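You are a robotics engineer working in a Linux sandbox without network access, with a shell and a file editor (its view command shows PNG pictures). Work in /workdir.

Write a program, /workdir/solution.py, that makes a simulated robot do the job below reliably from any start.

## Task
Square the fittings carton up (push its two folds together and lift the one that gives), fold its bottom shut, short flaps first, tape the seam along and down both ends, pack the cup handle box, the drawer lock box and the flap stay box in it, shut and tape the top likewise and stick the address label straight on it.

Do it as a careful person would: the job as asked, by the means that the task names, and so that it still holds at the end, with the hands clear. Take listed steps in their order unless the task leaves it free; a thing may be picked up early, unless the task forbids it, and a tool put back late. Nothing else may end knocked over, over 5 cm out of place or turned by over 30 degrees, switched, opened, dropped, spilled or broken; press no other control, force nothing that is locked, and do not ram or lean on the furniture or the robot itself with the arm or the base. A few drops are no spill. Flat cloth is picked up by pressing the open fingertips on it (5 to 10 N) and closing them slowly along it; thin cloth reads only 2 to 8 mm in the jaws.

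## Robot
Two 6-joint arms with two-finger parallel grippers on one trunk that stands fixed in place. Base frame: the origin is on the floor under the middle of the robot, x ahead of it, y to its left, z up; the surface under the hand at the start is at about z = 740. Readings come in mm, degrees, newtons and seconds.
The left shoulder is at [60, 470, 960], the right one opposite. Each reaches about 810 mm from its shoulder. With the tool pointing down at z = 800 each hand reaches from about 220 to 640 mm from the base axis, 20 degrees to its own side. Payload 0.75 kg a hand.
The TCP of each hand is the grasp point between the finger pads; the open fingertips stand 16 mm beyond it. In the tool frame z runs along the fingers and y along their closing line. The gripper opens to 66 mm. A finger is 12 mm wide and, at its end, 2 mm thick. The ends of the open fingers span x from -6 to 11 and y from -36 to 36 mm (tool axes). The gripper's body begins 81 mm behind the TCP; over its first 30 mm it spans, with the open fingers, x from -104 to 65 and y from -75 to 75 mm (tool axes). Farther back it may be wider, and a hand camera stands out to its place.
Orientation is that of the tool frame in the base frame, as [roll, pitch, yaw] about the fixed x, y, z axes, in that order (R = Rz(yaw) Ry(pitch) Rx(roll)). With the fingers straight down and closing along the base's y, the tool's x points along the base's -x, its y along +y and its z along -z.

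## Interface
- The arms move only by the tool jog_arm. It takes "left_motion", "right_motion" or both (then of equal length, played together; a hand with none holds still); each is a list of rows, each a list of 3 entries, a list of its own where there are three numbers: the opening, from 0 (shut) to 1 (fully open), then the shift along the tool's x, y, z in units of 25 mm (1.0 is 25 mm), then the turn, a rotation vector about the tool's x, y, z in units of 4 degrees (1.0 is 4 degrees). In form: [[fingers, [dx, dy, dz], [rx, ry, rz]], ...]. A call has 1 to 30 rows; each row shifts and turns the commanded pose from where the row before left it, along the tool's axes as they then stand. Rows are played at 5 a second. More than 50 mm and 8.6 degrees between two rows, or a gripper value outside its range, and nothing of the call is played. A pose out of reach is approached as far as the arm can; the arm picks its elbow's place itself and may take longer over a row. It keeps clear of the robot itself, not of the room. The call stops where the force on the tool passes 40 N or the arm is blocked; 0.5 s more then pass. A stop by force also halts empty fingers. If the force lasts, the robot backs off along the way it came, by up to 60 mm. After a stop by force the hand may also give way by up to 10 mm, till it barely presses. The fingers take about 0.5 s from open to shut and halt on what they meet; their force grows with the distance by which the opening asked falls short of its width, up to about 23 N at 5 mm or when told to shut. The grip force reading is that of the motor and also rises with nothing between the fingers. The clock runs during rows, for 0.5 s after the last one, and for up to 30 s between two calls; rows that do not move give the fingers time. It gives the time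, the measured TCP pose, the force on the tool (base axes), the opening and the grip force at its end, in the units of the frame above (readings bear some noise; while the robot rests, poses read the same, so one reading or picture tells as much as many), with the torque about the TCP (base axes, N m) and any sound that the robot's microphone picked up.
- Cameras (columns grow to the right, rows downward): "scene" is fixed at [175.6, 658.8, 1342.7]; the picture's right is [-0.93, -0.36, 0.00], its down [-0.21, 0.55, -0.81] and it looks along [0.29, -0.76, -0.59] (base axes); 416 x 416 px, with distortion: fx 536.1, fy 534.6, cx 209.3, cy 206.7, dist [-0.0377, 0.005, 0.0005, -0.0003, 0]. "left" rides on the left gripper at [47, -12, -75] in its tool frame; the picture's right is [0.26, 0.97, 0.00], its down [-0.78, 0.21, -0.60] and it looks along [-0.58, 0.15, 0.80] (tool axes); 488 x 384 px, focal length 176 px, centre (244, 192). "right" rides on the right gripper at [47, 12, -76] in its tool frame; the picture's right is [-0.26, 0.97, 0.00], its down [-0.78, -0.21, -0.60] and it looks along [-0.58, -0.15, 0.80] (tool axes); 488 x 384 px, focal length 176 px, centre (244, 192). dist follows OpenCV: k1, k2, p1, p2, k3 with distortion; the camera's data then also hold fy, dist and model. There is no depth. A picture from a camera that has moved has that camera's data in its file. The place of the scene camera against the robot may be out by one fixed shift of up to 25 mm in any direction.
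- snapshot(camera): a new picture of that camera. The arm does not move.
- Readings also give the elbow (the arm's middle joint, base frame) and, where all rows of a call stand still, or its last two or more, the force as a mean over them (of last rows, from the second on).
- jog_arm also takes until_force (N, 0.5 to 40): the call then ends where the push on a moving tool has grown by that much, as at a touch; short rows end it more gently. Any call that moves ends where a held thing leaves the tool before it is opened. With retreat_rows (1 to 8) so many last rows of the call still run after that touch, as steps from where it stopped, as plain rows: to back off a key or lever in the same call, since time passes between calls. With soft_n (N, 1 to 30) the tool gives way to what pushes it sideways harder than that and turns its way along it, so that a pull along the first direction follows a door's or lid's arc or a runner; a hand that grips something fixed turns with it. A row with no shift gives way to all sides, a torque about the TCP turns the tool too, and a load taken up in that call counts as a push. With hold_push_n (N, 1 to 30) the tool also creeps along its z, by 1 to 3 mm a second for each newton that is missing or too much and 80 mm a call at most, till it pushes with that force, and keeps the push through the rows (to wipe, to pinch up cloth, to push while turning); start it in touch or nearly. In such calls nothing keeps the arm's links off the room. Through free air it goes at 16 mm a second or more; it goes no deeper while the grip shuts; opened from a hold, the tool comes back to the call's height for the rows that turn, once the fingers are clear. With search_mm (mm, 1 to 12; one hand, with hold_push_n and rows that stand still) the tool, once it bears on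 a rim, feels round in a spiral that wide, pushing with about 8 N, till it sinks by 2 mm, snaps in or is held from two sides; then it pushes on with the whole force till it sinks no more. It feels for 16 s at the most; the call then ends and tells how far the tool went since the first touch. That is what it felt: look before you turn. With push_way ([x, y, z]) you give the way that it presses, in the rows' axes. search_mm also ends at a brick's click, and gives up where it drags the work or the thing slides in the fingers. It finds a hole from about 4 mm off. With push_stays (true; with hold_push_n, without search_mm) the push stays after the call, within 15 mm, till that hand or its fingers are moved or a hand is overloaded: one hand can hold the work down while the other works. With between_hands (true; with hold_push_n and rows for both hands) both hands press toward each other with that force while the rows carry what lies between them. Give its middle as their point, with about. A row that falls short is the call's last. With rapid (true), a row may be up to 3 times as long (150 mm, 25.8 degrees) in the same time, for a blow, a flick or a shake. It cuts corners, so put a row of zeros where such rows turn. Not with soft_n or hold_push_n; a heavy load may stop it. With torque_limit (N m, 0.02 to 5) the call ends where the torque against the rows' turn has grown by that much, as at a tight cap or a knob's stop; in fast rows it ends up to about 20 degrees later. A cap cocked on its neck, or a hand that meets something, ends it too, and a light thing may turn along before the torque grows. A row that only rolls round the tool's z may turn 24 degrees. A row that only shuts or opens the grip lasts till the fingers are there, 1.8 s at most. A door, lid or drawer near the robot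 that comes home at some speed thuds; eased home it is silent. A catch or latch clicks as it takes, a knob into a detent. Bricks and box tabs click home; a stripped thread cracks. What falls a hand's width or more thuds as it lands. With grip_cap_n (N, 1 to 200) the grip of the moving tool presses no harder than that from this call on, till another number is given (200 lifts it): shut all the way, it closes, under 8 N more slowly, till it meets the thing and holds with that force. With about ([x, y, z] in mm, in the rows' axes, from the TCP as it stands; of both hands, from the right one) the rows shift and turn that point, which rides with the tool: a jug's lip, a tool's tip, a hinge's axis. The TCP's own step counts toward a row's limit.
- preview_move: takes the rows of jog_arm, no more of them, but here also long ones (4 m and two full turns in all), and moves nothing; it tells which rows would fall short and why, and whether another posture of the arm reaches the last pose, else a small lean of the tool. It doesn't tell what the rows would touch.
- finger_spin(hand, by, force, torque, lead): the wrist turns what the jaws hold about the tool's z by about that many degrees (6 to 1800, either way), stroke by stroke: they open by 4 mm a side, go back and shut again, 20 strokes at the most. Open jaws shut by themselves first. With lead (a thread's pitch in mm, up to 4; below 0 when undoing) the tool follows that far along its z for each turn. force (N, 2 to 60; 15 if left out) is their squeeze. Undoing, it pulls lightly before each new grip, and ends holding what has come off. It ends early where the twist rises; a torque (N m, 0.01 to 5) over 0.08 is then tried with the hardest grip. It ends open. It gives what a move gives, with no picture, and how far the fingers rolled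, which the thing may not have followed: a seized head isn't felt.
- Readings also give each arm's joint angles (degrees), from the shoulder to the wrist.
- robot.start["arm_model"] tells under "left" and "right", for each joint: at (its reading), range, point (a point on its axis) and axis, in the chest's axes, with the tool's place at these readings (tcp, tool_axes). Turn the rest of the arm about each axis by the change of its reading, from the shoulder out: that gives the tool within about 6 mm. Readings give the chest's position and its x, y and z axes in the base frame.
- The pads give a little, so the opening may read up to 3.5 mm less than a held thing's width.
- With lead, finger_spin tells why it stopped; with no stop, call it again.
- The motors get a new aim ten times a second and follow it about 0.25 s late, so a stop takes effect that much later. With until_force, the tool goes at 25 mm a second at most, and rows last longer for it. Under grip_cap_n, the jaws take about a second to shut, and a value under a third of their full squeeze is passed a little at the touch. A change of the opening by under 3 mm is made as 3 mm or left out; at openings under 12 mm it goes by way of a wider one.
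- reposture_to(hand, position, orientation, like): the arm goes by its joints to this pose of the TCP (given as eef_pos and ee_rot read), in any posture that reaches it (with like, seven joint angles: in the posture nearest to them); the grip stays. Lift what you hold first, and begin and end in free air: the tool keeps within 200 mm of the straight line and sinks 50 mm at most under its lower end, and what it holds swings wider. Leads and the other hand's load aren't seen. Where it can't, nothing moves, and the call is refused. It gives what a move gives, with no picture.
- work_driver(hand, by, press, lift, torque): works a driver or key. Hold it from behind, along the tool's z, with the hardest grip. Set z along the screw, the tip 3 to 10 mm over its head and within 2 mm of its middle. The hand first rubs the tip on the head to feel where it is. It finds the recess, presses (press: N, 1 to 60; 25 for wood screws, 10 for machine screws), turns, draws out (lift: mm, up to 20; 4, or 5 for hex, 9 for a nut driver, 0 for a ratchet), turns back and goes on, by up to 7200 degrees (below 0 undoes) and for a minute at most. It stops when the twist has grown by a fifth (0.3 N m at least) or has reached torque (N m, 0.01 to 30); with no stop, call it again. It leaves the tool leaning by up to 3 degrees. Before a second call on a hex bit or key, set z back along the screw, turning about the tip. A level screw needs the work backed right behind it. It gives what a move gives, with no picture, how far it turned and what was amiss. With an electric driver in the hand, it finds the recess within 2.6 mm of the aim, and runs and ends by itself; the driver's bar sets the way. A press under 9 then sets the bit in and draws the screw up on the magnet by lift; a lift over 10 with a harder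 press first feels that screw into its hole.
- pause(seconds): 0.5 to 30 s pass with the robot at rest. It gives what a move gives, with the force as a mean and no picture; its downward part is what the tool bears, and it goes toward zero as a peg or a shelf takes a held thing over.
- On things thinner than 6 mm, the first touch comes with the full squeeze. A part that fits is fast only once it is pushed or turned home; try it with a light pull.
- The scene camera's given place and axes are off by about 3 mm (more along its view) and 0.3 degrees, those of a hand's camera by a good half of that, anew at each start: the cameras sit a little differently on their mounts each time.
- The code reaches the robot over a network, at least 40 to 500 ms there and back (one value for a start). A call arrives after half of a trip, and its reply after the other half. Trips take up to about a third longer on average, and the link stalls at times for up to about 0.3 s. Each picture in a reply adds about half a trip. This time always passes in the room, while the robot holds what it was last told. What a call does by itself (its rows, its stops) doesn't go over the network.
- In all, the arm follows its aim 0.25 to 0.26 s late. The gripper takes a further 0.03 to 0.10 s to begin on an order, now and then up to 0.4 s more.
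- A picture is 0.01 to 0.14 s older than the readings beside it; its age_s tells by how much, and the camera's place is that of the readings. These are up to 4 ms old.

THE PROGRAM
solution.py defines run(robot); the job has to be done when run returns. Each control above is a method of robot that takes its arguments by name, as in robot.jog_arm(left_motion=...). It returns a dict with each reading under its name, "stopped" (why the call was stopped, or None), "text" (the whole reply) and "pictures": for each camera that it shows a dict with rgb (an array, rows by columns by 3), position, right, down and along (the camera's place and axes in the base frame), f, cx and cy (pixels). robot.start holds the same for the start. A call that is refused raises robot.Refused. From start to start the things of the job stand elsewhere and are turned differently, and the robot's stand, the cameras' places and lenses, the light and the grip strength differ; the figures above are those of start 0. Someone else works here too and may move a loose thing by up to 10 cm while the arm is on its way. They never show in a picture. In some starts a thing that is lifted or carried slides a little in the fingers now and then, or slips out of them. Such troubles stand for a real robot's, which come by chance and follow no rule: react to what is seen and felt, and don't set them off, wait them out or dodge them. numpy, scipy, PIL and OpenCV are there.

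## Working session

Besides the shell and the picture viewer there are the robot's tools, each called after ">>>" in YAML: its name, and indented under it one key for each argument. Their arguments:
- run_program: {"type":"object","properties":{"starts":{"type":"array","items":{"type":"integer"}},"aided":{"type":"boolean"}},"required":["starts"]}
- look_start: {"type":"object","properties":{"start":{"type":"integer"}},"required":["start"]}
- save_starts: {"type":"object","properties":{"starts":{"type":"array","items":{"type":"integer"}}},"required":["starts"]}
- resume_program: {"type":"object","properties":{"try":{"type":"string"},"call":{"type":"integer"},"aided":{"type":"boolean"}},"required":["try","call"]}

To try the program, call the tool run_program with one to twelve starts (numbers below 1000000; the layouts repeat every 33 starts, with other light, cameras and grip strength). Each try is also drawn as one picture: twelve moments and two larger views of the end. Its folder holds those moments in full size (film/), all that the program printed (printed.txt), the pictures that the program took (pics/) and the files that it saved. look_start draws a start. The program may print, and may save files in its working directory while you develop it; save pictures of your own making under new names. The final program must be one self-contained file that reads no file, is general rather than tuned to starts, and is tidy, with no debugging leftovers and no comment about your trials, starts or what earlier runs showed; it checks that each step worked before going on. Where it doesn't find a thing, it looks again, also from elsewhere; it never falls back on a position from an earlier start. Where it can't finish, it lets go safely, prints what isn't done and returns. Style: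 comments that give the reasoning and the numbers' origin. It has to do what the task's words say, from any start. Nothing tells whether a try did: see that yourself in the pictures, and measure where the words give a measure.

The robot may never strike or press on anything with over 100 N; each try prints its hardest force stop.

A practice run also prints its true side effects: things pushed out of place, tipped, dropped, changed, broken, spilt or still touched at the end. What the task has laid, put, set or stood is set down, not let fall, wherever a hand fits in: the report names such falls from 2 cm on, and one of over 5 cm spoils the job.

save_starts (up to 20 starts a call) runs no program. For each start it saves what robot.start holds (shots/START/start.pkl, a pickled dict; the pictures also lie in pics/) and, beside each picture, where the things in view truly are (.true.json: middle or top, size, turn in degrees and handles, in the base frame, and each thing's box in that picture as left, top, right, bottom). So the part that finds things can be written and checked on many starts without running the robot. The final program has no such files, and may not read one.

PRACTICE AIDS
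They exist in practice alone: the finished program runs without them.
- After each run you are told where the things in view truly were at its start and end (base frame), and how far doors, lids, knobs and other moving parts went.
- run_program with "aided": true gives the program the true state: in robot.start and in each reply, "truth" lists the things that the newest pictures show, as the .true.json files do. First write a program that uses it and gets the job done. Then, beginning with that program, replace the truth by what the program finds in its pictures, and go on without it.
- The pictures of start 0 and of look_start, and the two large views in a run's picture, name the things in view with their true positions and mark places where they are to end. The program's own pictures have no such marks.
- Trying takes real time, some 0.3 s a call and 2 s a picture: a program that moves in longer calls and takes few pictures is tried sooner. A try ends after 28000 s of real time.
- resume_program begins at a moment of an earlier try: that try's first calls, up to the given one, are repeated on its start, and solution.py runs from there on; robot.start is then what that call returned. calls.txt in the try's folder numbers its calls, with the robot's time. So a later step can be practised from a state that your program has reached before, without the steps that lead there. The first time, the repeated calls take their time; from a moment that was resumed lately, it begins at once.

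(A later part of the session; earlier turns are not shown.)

View /workdir/tmp/m.png

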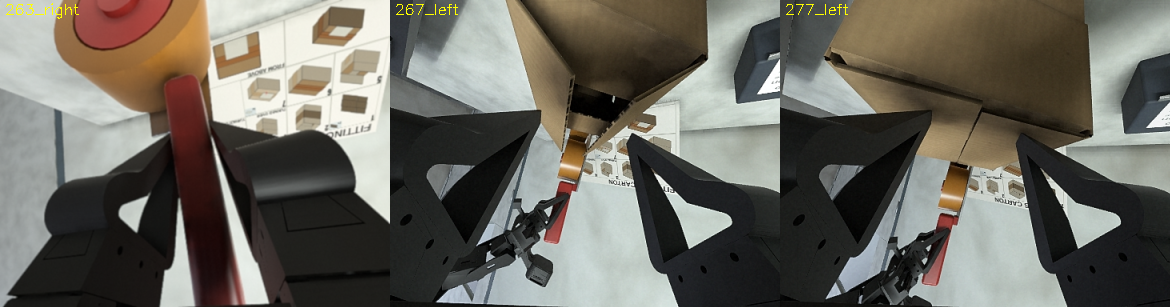

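```bash
cd /workdir; wc -l src/*.py; cat src/1_motion.py
```

```text
  353 src/1_motion.py
  207 src/2_sight.py
  240 src/3_things.py
  265 src/4_job.py
  260 src/5_carton.py
  148 src/6_tape.py
  149 src/7_run.py
 1622 total
from contextlib import suppress
from itertools import combinations, islice, product
from typing import NamedTuple

import cv2
import numpy as np
from scipy.optimize import minimize
from scipy.sparse import csr_matrix
from scipy.sparse.csgraph import connected_components
from scipy.spatial.transform import Rotation

X, Y, Z = np.eye(3)
TABLE = 740.0


class Hitch(Exception):
    """A step did not go as planned. The caller backs off, looks again and retries."""


def demand(condition, trouble):
    if not condition:
        raise Hitch(trouble)


# ---------------------------------------------------------------- geometry

def sin(degrees):
    return np.sin(np.radians(degrees))


def cos(degrees):
    return np.cos(np.radians(degrees))


def wrap(degrees, period=360.0):
    return (degrees + period / 2) % period - period / 2


def size(v):
    return float(np.linalg.norm(v))


def unit(v):
    return np.asarray(v, float) / size(v)


def point(xy, z):
    return np.array([xy[0], xy[1], z], float)


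def heading(degrees):
    return np.array([cos(degrees), sin(degrees), 0.0])


def bearing(v):
    return float(np.degrees(np.arctan2(v[1], v[0])))


def turn(axis, degrees):
    x, y, z = unit(axis)
    K = np.array([[0, -z, y], [z, 0, -x], [-y, x, 0]])
    return np.eye(3) + sin(degrees) * K + (1 - cos(degrees)) * K @ K


def rotation(vector):
    return Rotation.from_rotvec(vector, degrees=True).as_matrix()


def rotation_vector(R):
    return Rotation.from_matrix(R).as_rotvec(degrees=True)


def frame(z, x):
    z = unit(z)
    x = unit(x - z * (x @ z))
    return np.column_stack([x, np.cross(z, x), z])


def lean(way, degrees, camera_up=False):
    """Fingers down, tipped towards the level direction `way`, the jaws closing across it."""
    up = way * cos(degrees) + Z * sin(degrees)
    return frame(way * sin(degrees) - Z * cos(degrees), up if camera_up else -up)


def between(a, b, share):
    return a[0] + (b[0] - a[0]) * share, a[1] @ rotation(rotation_vector(a[1].T @ b[1]) * share)


def steps(a, b, mm, degrees):
    return int(np.ceil(max(size(b[0] - a[0]) / mm, size(rotation_vector(a[1].T @ b[1])) / degrees, 1)))


# ---------------------------------------------------------------- arms

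TIPS = 16.0     # the fingertips stand this far beyond the TCP
JAWS = 66.0     # widest opening


class Aim(NamedTuple):
    """A waypoint: the place of the fingertips' middle, the tool's axes, the opening in mm
    (None: as it is), a force to put on the work, and where it acts, measured from the tips."""
    p: np.ndarray
    R: np.ndarray
    gap: float = None
    push: np.ndarray = np.zeros(3)
    at: np.ndarray = np.zeros(3)

    def moved(self, by):
        return self._replace(p=self.p + by)

    def opened(self, gap):
        return self._replace(gap=gap)


class Arm:
    """One arm: its links and ranges (those of the robot's arm_model), and what it was last told."""
    LOW = np.array([-175.0, -104, 26, -175, -105, -175])   # the elbow is kept 15 degrees off straight
    HIGH = np.array([175.0, 70, 178, 175, 126, 175])
    UPPER, FORE, HAND = np.array([60.0, 0, 300]), 300.0, 199.7 + TIPS
    GIVE = np.array([0.6, 0.25, 0.27, 0.5, 0.4, 3.5])   # degrees per N m, measured by pressing

    def __init__(self, name):
        self.name = name
        self.side = 1 if name == "left" else -1
        self.shoulder = np.array([60.0, 470.0 * self.side, 960.0])
        self.offset = np.zeros(6)    # true joint angles less the readings
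        self.mount = np.zeros(6)     # the camera's true seat against the given one: mm, degrees
        self.trim = np.zeros(6)      # the lag that the friction model leaves over
        self.drift = np.zeros(6)     # the way in which each joint last moved, -1 to 1
        self.cast = np.zeros(3)      # the camera's colour cast
        self.load = 0.0, np.zeros(3)   # the weight in the jaws, and its middle in the tool's axes
        self.aim = self.q = self.command = None

    def chain(self, q):
        """The tips' pose, with a point on each joint's axis and that axis."""
        s = -self.side
        R1 = turn(Z, s * q[0])
        R2 = R1 @ turn(Y, q[1])
        R3 = R2 @ turn(Y, q[2])
        R4 = R3 @ turn(Z, s * q[3])
        R = R4 @ turn(Y, q[4]) @ turn(Z, s * q[5])
        elbow = self.shoulder + R2 @ self.UPPER
        wrist = elbow + R3[:, 2] * self.FORE
        points = np.array([self.shoulder, self.shoulder, elbow, elbow, wrist, wrist])
        axes = np.array([s * Z, R1[:, 1], R1[:, 1], s * R3[:, 2], R4[:, 1], s * R[:, 2]])
        return wrist + R[:, 2] * self.HAND, R, points, axes

    def solve(self, p, R):
        """The joint angles for a pose, with the wrist bent either way; none if out of reach."""
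        s, w = -self.side, p - R[:, 2] * self.HAND - self.shoulder
        a, b, d = size(self.UPPER), self.FORE, size(w)
        if d > a + b - 3:
            return []
        kink = np.arctan2(self.UPPER[0], self.UPPER[2])
        q2 = np.arctan2(size(w[:2]), w[2]) - np.arccos((a * a + d * d - b * b) / (2 * a * d)) - kink
        q3 = np.pi - np.arccos((a * a + b * b - d * d) / (2 * a * b)) + kink
        M = (turn(Z, bearing(w)) @ turn(Y, np.degrees(q2 + q3))).T @ R
        return [np.degrees([s * np.arctan2(w[1], w[0]), q2, q3, s * np.arctan2(k * M[1, 2], k * M[0, 2]),
                            k * np.arccos(np.clip(M[2, 2], -1, 1)), s * np.arctan2(k * M[2, 1], -k * M[2, 0])])
                for k in (1, -1)]

    def room(self, q):
        """Degrees to the nearest joint end, or to the straight wrist, where the arm can't follow."""
        return min((q - self.LOW).min(), (self.HIGH - q).min(), abs(q[4]) - 8)

    def follow(self, q, aims):
        """The least room on straight lines from the joint angles q through the aims."""
        least, last = self.room(q), self.chain(q)[:2]
        for aim in aims:
            n = steps(last, aim, 40, 8)
            for k in range(1, n + 1):
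                options = self.solve(*between(last, aim, k / n))
                if not options or np.abs(options[int(q[4] < 0)] - q).max() > 70:
                    return -np.inf
                q = options[int(q[4] < 0)]
                least = min(least, self.room(q))
            last = aim
        return least

    def told(self, q, aim):
        """The pose to ask for so that the soft joints end at q, pushing as the aim says."""
        p, R, points, axes = self.chain(q)
        elbow, wrist = points[2], points[4]
        # Link masses in kg and the lags in degrees are fitted to readings of free moves:
        # each joint trails by its friction, the shoulder's growing with the weight that it bears.
        masses = ((0.8, 0.3 * self.shoulder + 0.7 * elbow), (0.75, (elbow + wrist) / 2), (1.05, wrist + R[:, 2] * 66))
        weight = 9.81e-3 * sum(m * (c - self.shoulder) @ np.cross(axes[1], Z) for m, c in masses)
        lag = -self.drift * np.array([0.08, 0.065 * weight + 0.22, 0.45, 0.0, 0.2, 0.1])
        lag[1] += 0.065 * weight - 0.1
        for force, at in ((aim.push, aim.at), (Z * self.load[0], R @ self.load[1])):
            lag -= self.GIVE * np.sum(axes * np.cross((p + at - points) / 1000, force), axis=1)
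        p, R = self.chain(q - self.offset - lag - self.trim)[:2]
        return p - R[:, 2] * TIPS, R


class Body:
    """Both arms, moved in the true base frame."""

    def __init__(self, robot):
        self.robot, self.reply, self.heard = robot, robot.start, ""
        self.left, self.right = self.arms = Arm("left"), Arm("right")
        self.take_stock()

    def joints(self, arm):
        return np.delete(self.reply[arm.name + "_joint angles"], 2)   # the third is a dummy

    def read(self, arm):
        return (np.array(self.reply[arm.name + "_eef_pos"]),
                Rotation.from_euler("xyz", self.reply[arm.name + "_ee_rot"], degrees=True).as_matrix())

    def gap(self, arm):
        return self.reply[arm.name + "_opening"]

    def force(self, arm):
        return np.array(self.reply[arm.name + "_wrist_force"])

    def pose(self, arm):
        """Where the fingertips truly are."""
        p, R = self.read(arm)
        return corrected(arm, self.joints(arm), arm.offset, p + R[:, 2] * TIPS, R)

    def lag(self, arm):
        return self.pose(arm)[0] - arm.aim.p

    def take_stock(self, *arms):
        """At the start and after a stop the commanded pose is the measured one."""
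        for arm in arms or self.arms:
            arm.command = self.read(arm)
            self.reckon(arm)

    def reckon(self, arm):
        arm.q, arm.aim = self.joints(arm) + arm.offset, Aim(*self.pose(arm), arm.aim.gap if arm.aim else JAWS)

    def trim(self, *arms):
        """In free air, what a hand falls short by is added to its later commands."""
        for arm in arms or self.arms:
            arm.trim = np.clip(arm.trim + self.joints(arm) + arm.offset - arm.q, -2.5, 2.5)

    def call(self, name, **arguments):
        try:
            self.reply = getattr(self.robot, name)(**arguments)
        except self.robot.Refused as refusal:
            raise Hitch(f"{name} was refused: {refusal}") from None
        self.heard += self.reply.get("heard", "")

    def move(self, plan, mm=35, degrees=7, rest=1, holding=None, **options):
        """Takes each arm of the plan through its aims on straight lines, the arms in step, at so
        many mm and degrees a row. `holding` is the width of a thing that must stay in the jaws."""
        plan = {arm: [aims] if isinstance(aims, Aim) else list(aims) for arm, aims in plan.items()}
        count = max(map(len, plan.values()))
        plan = {arm: aims + aims[-1:] * (count - len(aims)) for arm, aims in plan.items()}
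        for _ in range(4):
            rows = self.lay_out(plan, mm, degrees, rest)
            leg = self.play(rows, options)
            demand(not holding or min(map(self.gap, plan)) > holding - 9, "the thing has left the fingers")
            if leg is None:
                return
            # Springy card or a box just let go counts as a held thing leaving: go on from there.
            plan = {arm: aims[leg:] for arm, aims in plan.items()}
        raise Hitch("the move keeps being stopped")

    def lay_out(self, plan, mm, degrees, rest):
        """Rows of (number of the leg, {arm: (aim, joint angles)})."""
        rows, last = [], {arm: (arm.aim, arm.q) for arm in plan}
        for leg, ends in enumerate(zip(*plan.values())):
            begins = [last[arm][0] for arm in plan]
            n = max(steps(a, b, mm, degrees) for a, b in zip(begins, ends))
            for share in np.arange(1, n + 1) / n:
                for arm, a, b in zip(plan, begins, ends):
                    aim = Aim(*between(a, b, share), a.gap if b.gap is None else b.gap,
                              a.push + (b.push - a.push) * share, a.at + (b.at - a.at) * share)
                    options = arm.solve(aim.p, aim.R)
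                    if not options:
                        raise Hitch(f"the {arm.name} hand can't reach {aim.p.round()}")
                    last[arm] = aim, min(options, key=lambda q: size(q - last[arm][1]))
                rows.append((leg, dict(last)))
        return rows + rows[-1:] * rest

    def play(self, rows, options):
        """Plays the rows; gives the leg at which a held thing left the tool, if one did."""
        while rows:
            arms, legs = list(rows[0][1]), []
            before = {arm: (arm.aim, arm.q, arm.command, arm.drift) for arm in arms}
            motions = {arm.name + "_motion": [] for arm in arms}
            while rows and len(legs) <= 27:
                (leg, row), rows = rows[0], rows[1:]
                told = {}
                for arm, (aim, q) in row.items():
                    arm.drift = np.clip(arm.drift + (q - arm.q) / 0.4, -1, 1)
                    arm.aim, arm.q, told[arm] = aim, q, arm.told(q, aim)
                n = max(steps(arm.command, told[arm], 49, 8.4) for arm in arms)
                legs += [leg] * n
                for arm in arms:
                    for k in range(n, 0, -1):
                        (p0, R0), (p, R) = arm.command, between(arm.command, told[arm], 1 / k)
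                        motions[arm.name + "_motion"].append([float(arm.aim.gap / JAWS), (R0.T @ (p - p0) / 25).tolist(),
                                                              (rotation_vector(R0.T @ R) / 4).tolist()])
                        arm.command = p, R
            try:
                self.call("jog_arm", **motions, **options)
            except Hitch:
                for arm, state in before.items():
                    arm.aim, arm.q, arm.command, arm.drift = state
                raise
            stopped = self.reply["stopped"]
            short = [text for key, text in self.reply.items() if "out of reach" in key]
            if stopped:
                self.take_stock()
                if "held thing" not in stopped:
                    raise Hitch(stopped)
                return legs[int(stopped.split("row ")[1].split()[0].strip(":")) - 1]
            if short:
                self.take_stock(*arms)
                raise Hitch(short[0])
        return None

    def enter(self, plan, **options):
        """Brings each arm through free air to the first of its aims, with the wrist bent the way
        that leaves room for the others too. If no straight line leads there, it goes by its joints."""
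        straight = {}
        for arm, aims in plan.items():
            aims = [aims] if isinstance(aims, Aim) else aims
            if arm.follow(arm.q, aims) > 3:
                if steps(arm.aim, aims[0], 0.1, 0.1) > 1 or aims[0].gap not in (None, arm.aim.gap):
                    straight[arm] = aims[0]
                continue
            postures = [(min(arm.follow(q, aims[1:]), 20) - size(q - arm.q) / 50, q) for q in arm.solve(*aims[0][:2])]
            room, q = max(postures, key=lambda posture: posture[0], default=(-np.inf, None))
            if room < -8:
                raise Hitch(f"the {arm.name} hand can't work at {aims[0].p.round()}")
            arm.drift, arm.trim = np.clip((q - arm.q) / 0.4, -1, 1), np.zeros(6)
            aim = aims[0].opened(arm.aim.gap)
            p, R = arm.told(q, aim)
            self.call("reposture_to", hand=arm.name, position=p.tolist(), like=np.insert(q - arm.offset, 2, 0).tolist(),
                      orientation=Rotation.from_matrix(R).as_euler("xyz", degrees=True).tolist())
            if self.reply["stopped"]:
                self.take_stock()
                raise Hitch(self.reply["stopped"])
            arm.aim, arm.q, arm.command = aim, q, (p, R)
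            if aims[0].gap not in (None, aim.gap):
                straight[arm] = aims[0]
        if straight:
            self.move(straight, **options)

    def picture(self, arm):
        return View(self.robot.snapshot(camera=arm.name)["pictures"][arm.name], arm, self)


def corrected(arm, readings, offset, p, R):
    """A pose that rides on the hand, moved from where the motors place it to where it is."""
    p0, R0 = arm.chain(readings)[:2]
    p1, R1 = arm.chain(readings + offset)[:2]
    return p1 + R1 @ R0.T @ (p - p0), R1 @ R0.T @ R
```

```bash
cd /workdir; cat src/6_tape.py; cat src/4_job.py
```

```text
HANDLE = 24.0   # the gun's handle, between the jaws


class Taper(Folder):
    """The tape gun, in the right hand."""

    # Where the fingertips are on the gun, in its axes. The hand leans towards the head, so that the gun
    # can hang from it; from a grip straight across the handle it would swing down and creep out.
    usual_grasp = grasp = np.array([41.0, 0, -18]), lean(X, 45, camera_up=True)

    def see_gun(self):
        arm, gun = self.right, self.gun
        views = self.look({arm: self.vantage(arm, point(gun, TABLE) + 70 * heading(gun.yaw), gun.yaw, 0, 230)})
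        try:
            self.gun = find_gun(views, gun)
        except Hitch:
            self.gun = find_gun(self.sweep(arm))

    def shift_gun(self, goal):
        """Draws the gun over the table by its handle, unless it lies near enough to the goal."""
        def on(gun, up, gap):
            return Aim(point(gun, TABLE + 8 + up) + 35 * heading(gun.yaw), lean(heading(gun.yaw), 0), gap)

        arm = self.right
        for _ in range(4):
            self.see_gun()
            if size(np.subtract(self.gun, goal)[:2]) < 15 and abs(wrap(self.gun.yaw - goal.yaw)) < 8:
                return
            self.approach({arm: [on(self.gun, 130, JAWS), on(self.gun, 55, JAWS)]})
            self.gun = find_gun(self.pictures(arm), self.gun)
            self.move({arm: on(self.gun, 0, JAWS)}, 15)
            self.grip(arm)
            self.move({arm: on(goal, 1, 0)}, 12, 5, holding=HANDLE)
            self.gun = goal
            self.grip(arm, JAWS)
            self.move({arm: on(goal, 120, JAWS)})
        raise Hitch("the tape gun won't lie where it should")

    def gun_at(self, p, R, gap=0):
        return Aim(p + R @ self.grasp[0], R @ self.grasp[1], gap)

    def roller_at(self, p, way, angle, push=np.zeros(3)):
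        """The roller's middle at p, rolling along `way`; at -90 degrees the gun hangs straight down."""
        R = frame(np.cross(Z, way), way * cos(angle) + Z * sin(angle))
        aim = self.gun_at(p - R @ ROLLER, R)
        return aim._replace(push=push, at=p - aim.p)

    def raising(self, gun):
        """Up by the handle while the head stays on the table, then low over it and round towards the carton."""
        p, R = gun.pose()
        head = point(p + R[:, 0] * 248, TABLE)
        swing = [self.gun_at(head + Q @ (p - head) + Z * min(angle, 3) - R[:, 0] * max(1.5 * angle - 30, 0), Q @ R)
                 for angle in range(0, 61, 10) for Q in [turn(R[:, 1], angle)]]
        return swing, [swing[-1].moved(30 * Z - 20 * R[:, 0])] + [
            self.roller_at(np.array([x, y, z]), heading(way), angle)
            for x, y, z, way, angle in ((480, -540, 790.0, -30, -80), (440, -480, 800.0, 30, -90), (450, -400, 800.0, 90, -90))]

    def reaching(self, gun):
        grip, way = self.gun_at(*gun.pose(), JAWS), heading(gun.yaw)
        return [Aim(grip.p + 110 * Z + 35 * way, lean(way, 20, camera_up=True), JAWS), grip.moved(35 * Z), grip]

    def gun_stand(self):
        """Where the gun can be picked up: with the handle nearer than 400 the leaning hand would touch the robot,
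        and it is turned about its head as far as is needed to keep the wrist from passing through straight."""
        home = self.gun_home
        for by in range(0, 45, 5):
            x, y, _ = point(home, 0) + 200 * (heading(home.yaw) - heading(home.yaw + by))
            gun = Gun(max(x, 405), y, home.yaw + by)
            if reachable(self.right, self.reaching(gun) + self.raising(gun)[0][:5], 15):
                return gun
        raise Hitch("the tape gun can't be picked up")

    def take_gun(self):
        arm = self.right
        self.grasp = self.usual_grasp
        self.shift_gun(self.gun_stand())
        above, near, grip = self.reaching(self.gun)
        self.body.enter({arm: [above, near, grip, *sum(self.raising(self.gun), [])]})
        self.approach({arm: near}, mm=20)
        self.move({arm: grip}, 10, rest=2)
        self.grip(arm)
        demand(abs(self.body.gap(arm) - HANDLE + 2) < 5, "the tape gun isn't in the jaws")
        (p, R), (tips, axes) = self.gun.pose(), self.body.pose(arm)
        self.grasp = (tips - p) @ R * (1, 0, 1), R.T @ grip.R
        swing, carry = self.raising(self.gun)
        self.move({arm: swing[1:]}, 15, 4, holding=HANDLE)
        arm.load = 3.5, (np.array([120, 15, 0]) - self.grasp[0]) @ self.grasp[1]   # its weight is mostly the roll's
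        self.move({arm: carry}, 30, 6, holding=HANDLE)

    def lay_gun_down(self):
        arm = self.right
        swing, carry = self.raising(self.gun)
        self.move({arm: carry[::-1]}, 30, 6, holding=HANDLE)
        arm.load = 0.0, np.zeros(3)
        self.move({arm: swing[::-1]}, 15, 4, holding=HANDLE)
        self.grip(arm, JAWS)
        self.move({arm: self.reaching(self.gun)[1::-1]})

    def taping(self, carton):
        """The left hand holds the flaps shut, at first astride the seam and then beside it. The roller, 12 in radius,
        runs up one end wall, along the seam and down the other; the tape takes hold from about 5 N on. The gun leans
        more and more ahead, so that the roller meets the far wall and the blade stays off the tape."""
        u, n, top = carton.u, carton.n, carton.top

        def astride(up, force=0):
            return Aim(top + 80 * u + up * Z, lean(-u, 40), JAWS, -force * Z)

        def beside(up, force=0, along=20, across=52):
            return Aim(top + along * u + across * n + up * Z, lean(heading(carton.yaw + 115), 55), 0, -force * Z)

        def roll(*stations):
            return {self.right: [self.roller_at(top + along * u + up * Z, u, angle, force * (u * cos(way) + Z * sin(way)))
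                                 for along, up, angle, force, way in stations]}

        return [({self.left: [astride(65)]}, 35),
                (roll((-170, -58, -90, 0, 0), (-137, -58, -90, 0, 0)), 15),
                ({self.left: [astride(40, 5), astride(20, 12), astride(3, 14)]}, 8),
                (roll((-124, -58, -90, 0, 0), *[(-124, -58, -90, 11, 0)] * 2), 4),
                (roll((-124, -20, -90, 12, 0), (-124, -8, -90, 10, 0)), 8),
                # The push eases at the corner, or the roller would shoot over it and the blade cut.
                (roll((-124, -2, -90, 5, 0), (-124, 6, -90, 3, 0), (-122, 15, -90, 2, 0), (-113, 14, -90, 2, -45), (-108, 12, -90, 8, -80)), 4),
                (roll((-20, 12, -90, 8, -90)), 10),
                ({self.left: [astride(3), astride(60), beside(90, 0, 100, 90), beside(25)]}, 30),
                ({self.left: [beside(4, 12)]}, 8),
                (roll((30, 12, -115, 8, -90), (80, 12, -145, 8, -90)), 16),
                (roll((100, 12, -145, 8, -90), (122, 10, -145, 6, -90), (124, -8, -145, 9, 180), (124, -47, -145, 9, 180)), 5),
                # Tipping the gun back brings the blade onto the tape.
                (roll(*((124, -50, angle, 7, 180) for angle in (-136, -130, -124, -116))), 8),
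                (roll((150, -50, -116, 0, 0), (160, 50, -100, 0, 0), (-170, 50, -90, 0, 0)), 30),
                ({self.left: [beside(4), beside(90, 0, 60, 100)]}, 30)]

    def tape(self):
        if self.in_place([self.taping], (355, -115), 135):
            carton = self.carton
            self.rest(*self.arms)
            self.take_gun()
            script = self.taping(carton)
            self.approach(script[0][0])
            self.pictures(self.left)
            self.approach(script[1][0], holding=HANDLE)
            self.pictures(self.left)
            self.guesses = carton._replace(long_left=90, long_right=90), carton
            for plan, mm in script[2:]:
                self.move(plan, mm, 4, holding=HANDLE * (self.right in plan))
            self.lay_gun_down()
            self.taped = self.see().long_left > 80


# ---------------------------------------------------------------- the job

# Survey poses: the tips' place, the way and angle of the lean, and a roll about the fingers. Between
# them every joint turns widely, and both cameras see the leaflet, the boxes and the carton.
SURVEY = {"left": [((300, 230, 980), 0, -12, 0), ((400, 330, 970), -75, 40, 0), ((450, 150, 940), -100, 25, -30),
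                   ((350, 30, 950), -10, 35, 0), ((300, 120, 1000), 30, 20, 20), ((430, 200, 1010), -30, -5, 0)],
          "right": [((300, -300, 980), 0, -12, 0), ((420, -470, 970), 60, 35, 0), ((470, -300, 950), 100, 25, 30),
                    ((340, -240, 950), 15, 35, 0), ((300, -400, 1000), -25, 15, -20), ((430, -480, 1010), 20, -5, 0)]}
REST = {"left": (310, 330, 1000.0), "right": (310, -450, 1000.0)}
PLATE = Block(60, 0, 0, 240, 1300, 150)   # the arms' base plate, with the 20 mm that the robot keeps from it


def gaze(target, way, tilt, far):
    """The fingers point at the target: the camera sees best along them."""
    R = lean(heading(way), tilt)
    return Aim(target - R @ (20, 0, far), R, JAWS)


def reachable(arm, aims, room=5):
    aims = [aims] if isinstance(aims, Aim) else aims
    return any(arm.follow(q, aims[1:]) > room for q in arm.solve(*aims[0][:2]))


class Hands:
    """Ways of moving and looking that all the steps share."""

    def __init__(self, robot):
        self.body = Body(robot)
        self.left, self.right = self.arms = self.body.arms
        self.move = self.body.move

    def both(self, pose, *stations):
        """The plan that takes each arm through pose(arm, *station) for each station."""
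        return {arm: [pose(arm, *station) for station in stations] for arm in self.arms}

    def approach(self, plan, **options):
        """Through free air to the plan's first aims, and on through the rest, ready for exact work."""
        self.body.enter(plan)
        if any(len(aims) > 1 for aims in plan.values()):
            self.move(plan, **options)
        self.body.trim(*plan)

    def bear(self, plan, force):
        """From 9 mm above its aim each hand sinks till it presses with this force; gives how far above the aim
        that is. Fingertips that can't slide are stiff, 4 N for each mm, so no picture is exact enough for it."""
        free, heights = {arm: self.body.force(arm)[2] for arm in plan}, dict.fromkeys(plan, 9.0)
        for _ in range(14):
            self.move({arm: aim.moved(Z * heights[arm]) for arm, aim in plan.items()}, 8)
            missing = {arm: force - self.body.force(arm)[2] + free[arm] for arm in plan}
            if max(missing.values()) < 0:
                return heights
            for arm in plan:
                heights[arm] -= np.clip(missing[arm] / 3, 1.5, 4) * (missing[arm] >= 0)
        raise Hitch("there is nothing under the fingertips")

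    def look(self, plan):
        self.body.enter(plan)
        return self.pictures(*plan)

    def vantage(self, arm, target, way, tilt, far=210):
        """The pose for a look at the target that comes nearest to this way and tilt."""
        for swing, by in sorted(product(range(-60, 61, 15), range(-20, 51, 10)), key=size):
            aim = gaze(target, way + swing, tilt + by, far)
            if reachable(arm, aim, 10):
                return aim
        raise Hitch(f"the {arm.name} hand can't get a look at {target.round()}")

    def pictures(self, *arms):
        return [self.body.picture(arm) for arm in arms]

    def grip(self, arm, gap=0):
        self.move({arm: arm.aim.opened(gap)}, rest=3)

    def rest(self, *arms):
        """Up, and out of the way of the other arm."""
        for arm in arms:
            self.rise(arm)
        self.body.enter({arm: Aim(np.array(REST[arm.name]), lean(X, 0), JAWS) for arm in arms})

    def rise(self, arm, z=1010):
        """Straight up, as far as the reach allows."""
        for top in np.arange(z, arm.aim.p[2], -30):
            if arm.follow(arm.q, [arm.aim.moved(Z * (top - arm.aim.p[2]))]) > 0:
                return self.move({arm: Aim(point(arm.aim.p, top), arm.aim.R)})

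    def withdraw(self):
        """After a hitch: lets go, and backs out along the fingers."""
        self.body.take_stock()
        for arm in self.arms:
            for way_out in (lambda: self.grip(arm, min(JAWS, self.body.gap(arm) + 25)),
                            lambda: self.move({arm: arm.aim.moved(Z * 15 - arm.aim.R[:, 2] * 50)}, mm=12),
                            lambda: self.rest(arm)):
                with suppress(Hitch):
                    way_out()

    def attempt(self, step, *arguments, tries=4):
        """Every step begins by looking, so after a hitch it can simply be begun again."""
        for tries_left in range(tries - 1, -1, -1):
            try:
                return step(*arguments)
            except Hitch as hitch:
                print(f"{step.__name__.replace('_', ' ')}: {hitch}")
                self.withdraw()
                if not tries_left:
                    raise


class Bench(Hands):
    """What is known of the things on the table, and the handling of the small boxes."""

    def survey(self):
        views = self.pictures(*self.arms)
        for poses in zip(SURVEY["left"], SURVEY["right"]):
            views += self.look({arm: Aim(np.array(p, float), lean(heading(way), tilt) @ turn(Z, roll))
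                                for arm, (p, way, tilt, roll) in zip(self.arms, poses)})
        demand(calibrate(self.arms, views) > 40, "too little is to be seen to check the arms by")
        for arm in self.arms:
            self.body.reckon(arm)
        self.near_edge, self.left_edge = find_table(views)
        self.feeder = find_feeder(views[::2], (self.near_edge + 120, 780), (-100, self.left_edge - 40))
        self.boxes = {colour: find_box(views[2::2], colour, self.feeder) for colour in BOXES}
        self.gun = self.gun_home = find_gun(views[1::2])
        self.carton = find_flat_carton(views[1::2])

    def sweep(self, arm):
        """Views of this arm's side of the table, for a thing that isn't where it was."""
        self.rest(*self.arms)
        return [view for p, way, tilt, roll in SURVEY[arm.name]
                for view in self.look({arm: Aim(np.array(p, float) + Z * 60, lean(heading(way), tilt) @ turn(Z, roll))})]

    def obstacles(self, but=None):
        label = Block(*self.feeder.at(-70)[:2], self.feeder.yaw, 28, 76, 76)
        return [self.feeder, label, *self.gun.blocks()] + [box for colour, box in self.boxes.items() if colour != but]

    def clear(self, aims, but=None, margin=4):
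        points = hand(aims)
        return all(thing.distance(points) > margin for thing in [PLATE, *self.obstacles(but)])

    def drag(self, routes, force=7):
        """Presses the shut fingertips on a thing's top and draws it along the routes."""
        self.approach({arm: [aims[0].moved(Z * 90), aims[0].moved(Z * 25)] for arm, aims in routes.items()})
        heights = self.bear({arm: aims[0] for arm, aims in routes.items()}, 4)
        self.move({arm: [aim._replace(push=force * (0.4 * unit(aims[-1].p - aims[0].p + 1e-3) - Z)).moved(Z * heights[arm]) for aim in aims]
                   for arm, aims in routes.items()}, 14, 5)
        self.move({arm: [Aim(arm.aim.p + Z * up, arm.aim.R) for up in (8, 90)] for arm in routes}, 20)

    def pressing(self, arm, places, top, but=None, tilts=(15, 0, -20, 30, 45, 55)):
        """Aims for dragging through these places, leaning no more than need be; None if there are none."""
        for tilt, swing in product(tilts, (0, 25, -25, 50, -50)):
            aims = [Aim(point(xy, top), lean(heading(bearing(point(xy, 0) - arm.shoulder) + swing), tilt), 0) for xy in places]
            if reachable(arm, [aims[0].moved(Z * 90), *aims, aims[-1].moved(Z * 90)]) and self.clear(aims, but):
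                return aims
        return None

    # ---- boxes

    def grip_on(self, box, way, offset, tilt=0, slack=20):
        """Jaws across the box, their pads 4 to 20 below its top, `offset` from its middle along `way`."""
        way = heading(box.yaw + way)
        return Aim(point(box.at() + way * offset, TABLE + box.height - 21), lean(way, tilt), min(JAWS, box.width + slack))

    def can_grip(self, colour, aim):
        return self.clear([aim], colour) and reachable(self.left, [aim.moved(Z * 120), aim])

    def grips(self, colour, box):
        return ((way, offset, tilt, slack) for slack, tilt, offset, way in product((20, 9), (0, 20, 35), (0, 20, -20), (0, 180))
                if self.can_grip(colour, self.grip_on(box, way, offset, tilt, slack)))

    def packing_grips(self, colour, box, margin=0):
        """The ways in which it can be gripped near one end, with the carton standing by."""
        carton = self.carton if self.carton.lower_shut else Carton(max(305, self.near_edge + 90), 10, 90, lower_shut=1)
        return [way for way in (0, 180) if self.can_grip(colour, aim := self.grip_on(box, way, 28, 0, 20 + 2 * margin))
                and carton.block().distance(hand([aim])) > 4 + margin]

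    def locate(self, colour):
        """Looks at a box from above its last place, and for it if it isn't there."""
        box = self.boxes[colour]
        views = self.look({self.left: self.vantage(self.left, box.at(), bearing(box.at() - self.left.shoulder), 10, 190)})
        try:
            self.boxes[colour] = find_box(views, colour, self.feeder)
        except Hitch:
            self.boxes[colour] = find_box(self.sweep(self.left), colour, self.feeder)

    def take(self, colour, *grip):
        """Grips a box, after a last look from just above it."""
        arm, box = self.left, self.boxes[colour]
        self.rise(arm, 880)
        self.approach({arm: [self.grip_on(box, *grip).moved(Z * up) for up in (120, 70)]})
        seen = self.boxes[colour] = find_box(self.pictures(arm), colour, self.feeder, box)
        demand(size(np.subtract(seen, box)[:3]) < 15, f"the {BOX_NAMES[colour]} has been moved")
        aim = self.grip_on(seen, *grip)
        self.approach({arm: aim.moved(Z * 32)}, mm=15)
        self.move({arm: aim}, mm=10)
        self.grip(arm)
        demand(abs(self.body.gap(arm) - box.width + 2) < 5, f"the {BOX_NAMES[colour]} isn't in the jaws")

    def parking(self, colour):
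        """Places on the left of the table, clear of the hands' work on the carton; the nearest first."""
        box = self.boxes[colour]
        spots = [box._replace(x=x, y=y, yaw=yaw) for x in np.arange(260, 640, 15) for y in np.arange(200, 420, 15) for yaw in (0, 45, 90, 135)]
        return (spot for spot in sorted(spots, key=lambda spot: size(np.subtract(spot, box)[:2]) + abs(wrap(spot.yaw - box.yaw, 180)) / 2)
                if self.parked(colour, spot, 8))

    def parked(self, colour, box, margin=0):
        rim = box.rim()
        return (rim[:, 1].min() > 165 + margin and box.y < self.left_edge - 25 - margin and box.x > self.near_edge + 25 + margin
                and all(thing.distance(rim) > 15 + 2 * margin for thing in self.obstacles(colour))
                and self.packing_grips(colour, box, margin)
                and all(self.parked_box_stays_free(other, colour, box) for other in self.boxes if other != colour))

    def parked_box_stays_free(self, other, colour, box):
        neighbour = self.boxes[other]
        return neighbour.y < 190 or all(box.distance(hand([self.grip_on(neighbour, way, 28)])) > 4 for way in (0, 180))

    def park(self, colour):
        """Sets a box aside. One that the fingers can't get round is first drawn out by its top."""
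        self.locate(colour)
        for _ in range(3):
            box = self.boxes[colour]
            if self.parked(colour, box):
                return
            grips = list(self.grips(colour, box))
            for spot, grip, by in ((spot, grip, by) for spot in islice(self.parking(colour), 12) for grip in grips for by in (0, 180)):
                spot = spot._replace(yaw=spot.yaw + by)
                start, end = self.grip_on(box, *grip), self.grip_on(spot, *grip)
                passed = [thing.height for thing in self.obstacles(colour)
                          if thing.distance(np.linspace(box.at(), spot.at(), 12)) < 70]
                route = [aim.moved(Z * up).opened(0) for aim, up in zip((start, start, end, end), (0, *[max(passed, default=12) + 15] * 2, 12))]
                if self.can_grip(colour, end) and reachable(self.left, [start.moved(Z * 120), *route]):
                    self.take(colour, *grip)
                    self.boxes[colour] = box._replace(x=(box.x + spot.x) / 2, y=(box.y + spot.y) / 2)
                    self.move({self.left: route[1:]}, mm=25, holding=box.width)
                    self.move({self.left: end.opened(0)}, mm=5, rest=0)
                    self.grip(self.left, end.gap)
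                    self.move({self.left: end.moved(Z * 90)}, mm=20)
                    self.boxes[colour] = spot
                    self.boxes[colour] = find_box(self.pictures(self.left), colour, self.feeder, spot)
                    break
            else:
                self.draw_out(colour)
        demand(self.parked(colour, self.boxes[colour]), f"the {BOX_NAMES[colour]} is still in the way")

    def draw_out(self, colour):
        """Either hand draws it to the nearest place where the left one can grip it, if need be pushing the carton."""
        box = self.boxes[colour]
        for avoided, far, way, arm in product(([self.carton.block()], []), (40, 80, 120, 160), range(0, 360, 20), self.arms):
            places = np.linspace(box.at(), box.at() + far * heading(way), 5)
            goal, swept = box._replace(x=places[-1, 0], y=places[-1, 1]), np.concatenate([box.rim() + place - box.at() for place in places[1:]])
            if (goal.x > self.near_edge + 20 and goal.y < self.left_edge - 30
                    and all(thing.distance(swept) > 3 for thing in self.obstacles(colour) + avoided)
                    and len(list(islice(self.grips(colour, goal), 4))) == 4
                    and (aims := self.pressing(arm, places - 8 * heading(way), TABLE + box.height, colour))):
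                self.rest(*self.arms)
                self.drag({arm: aims}, 3)
                self.boxes[colour] = goal
                self.rest(self.right)
                return self.locate(colour)
        raise Hitch(f"the {BOX_NAMES[colour]} can't be got at")

    def clear_the_way(self):
        for colour in sorted(self.boxes, key=lambda colour: size(self.boxes[colour].at() - (250, 300, TABLE))):
            if not self.parked(colour, self.boxes[colour]):
                self.attempt(self.park, colour)
```

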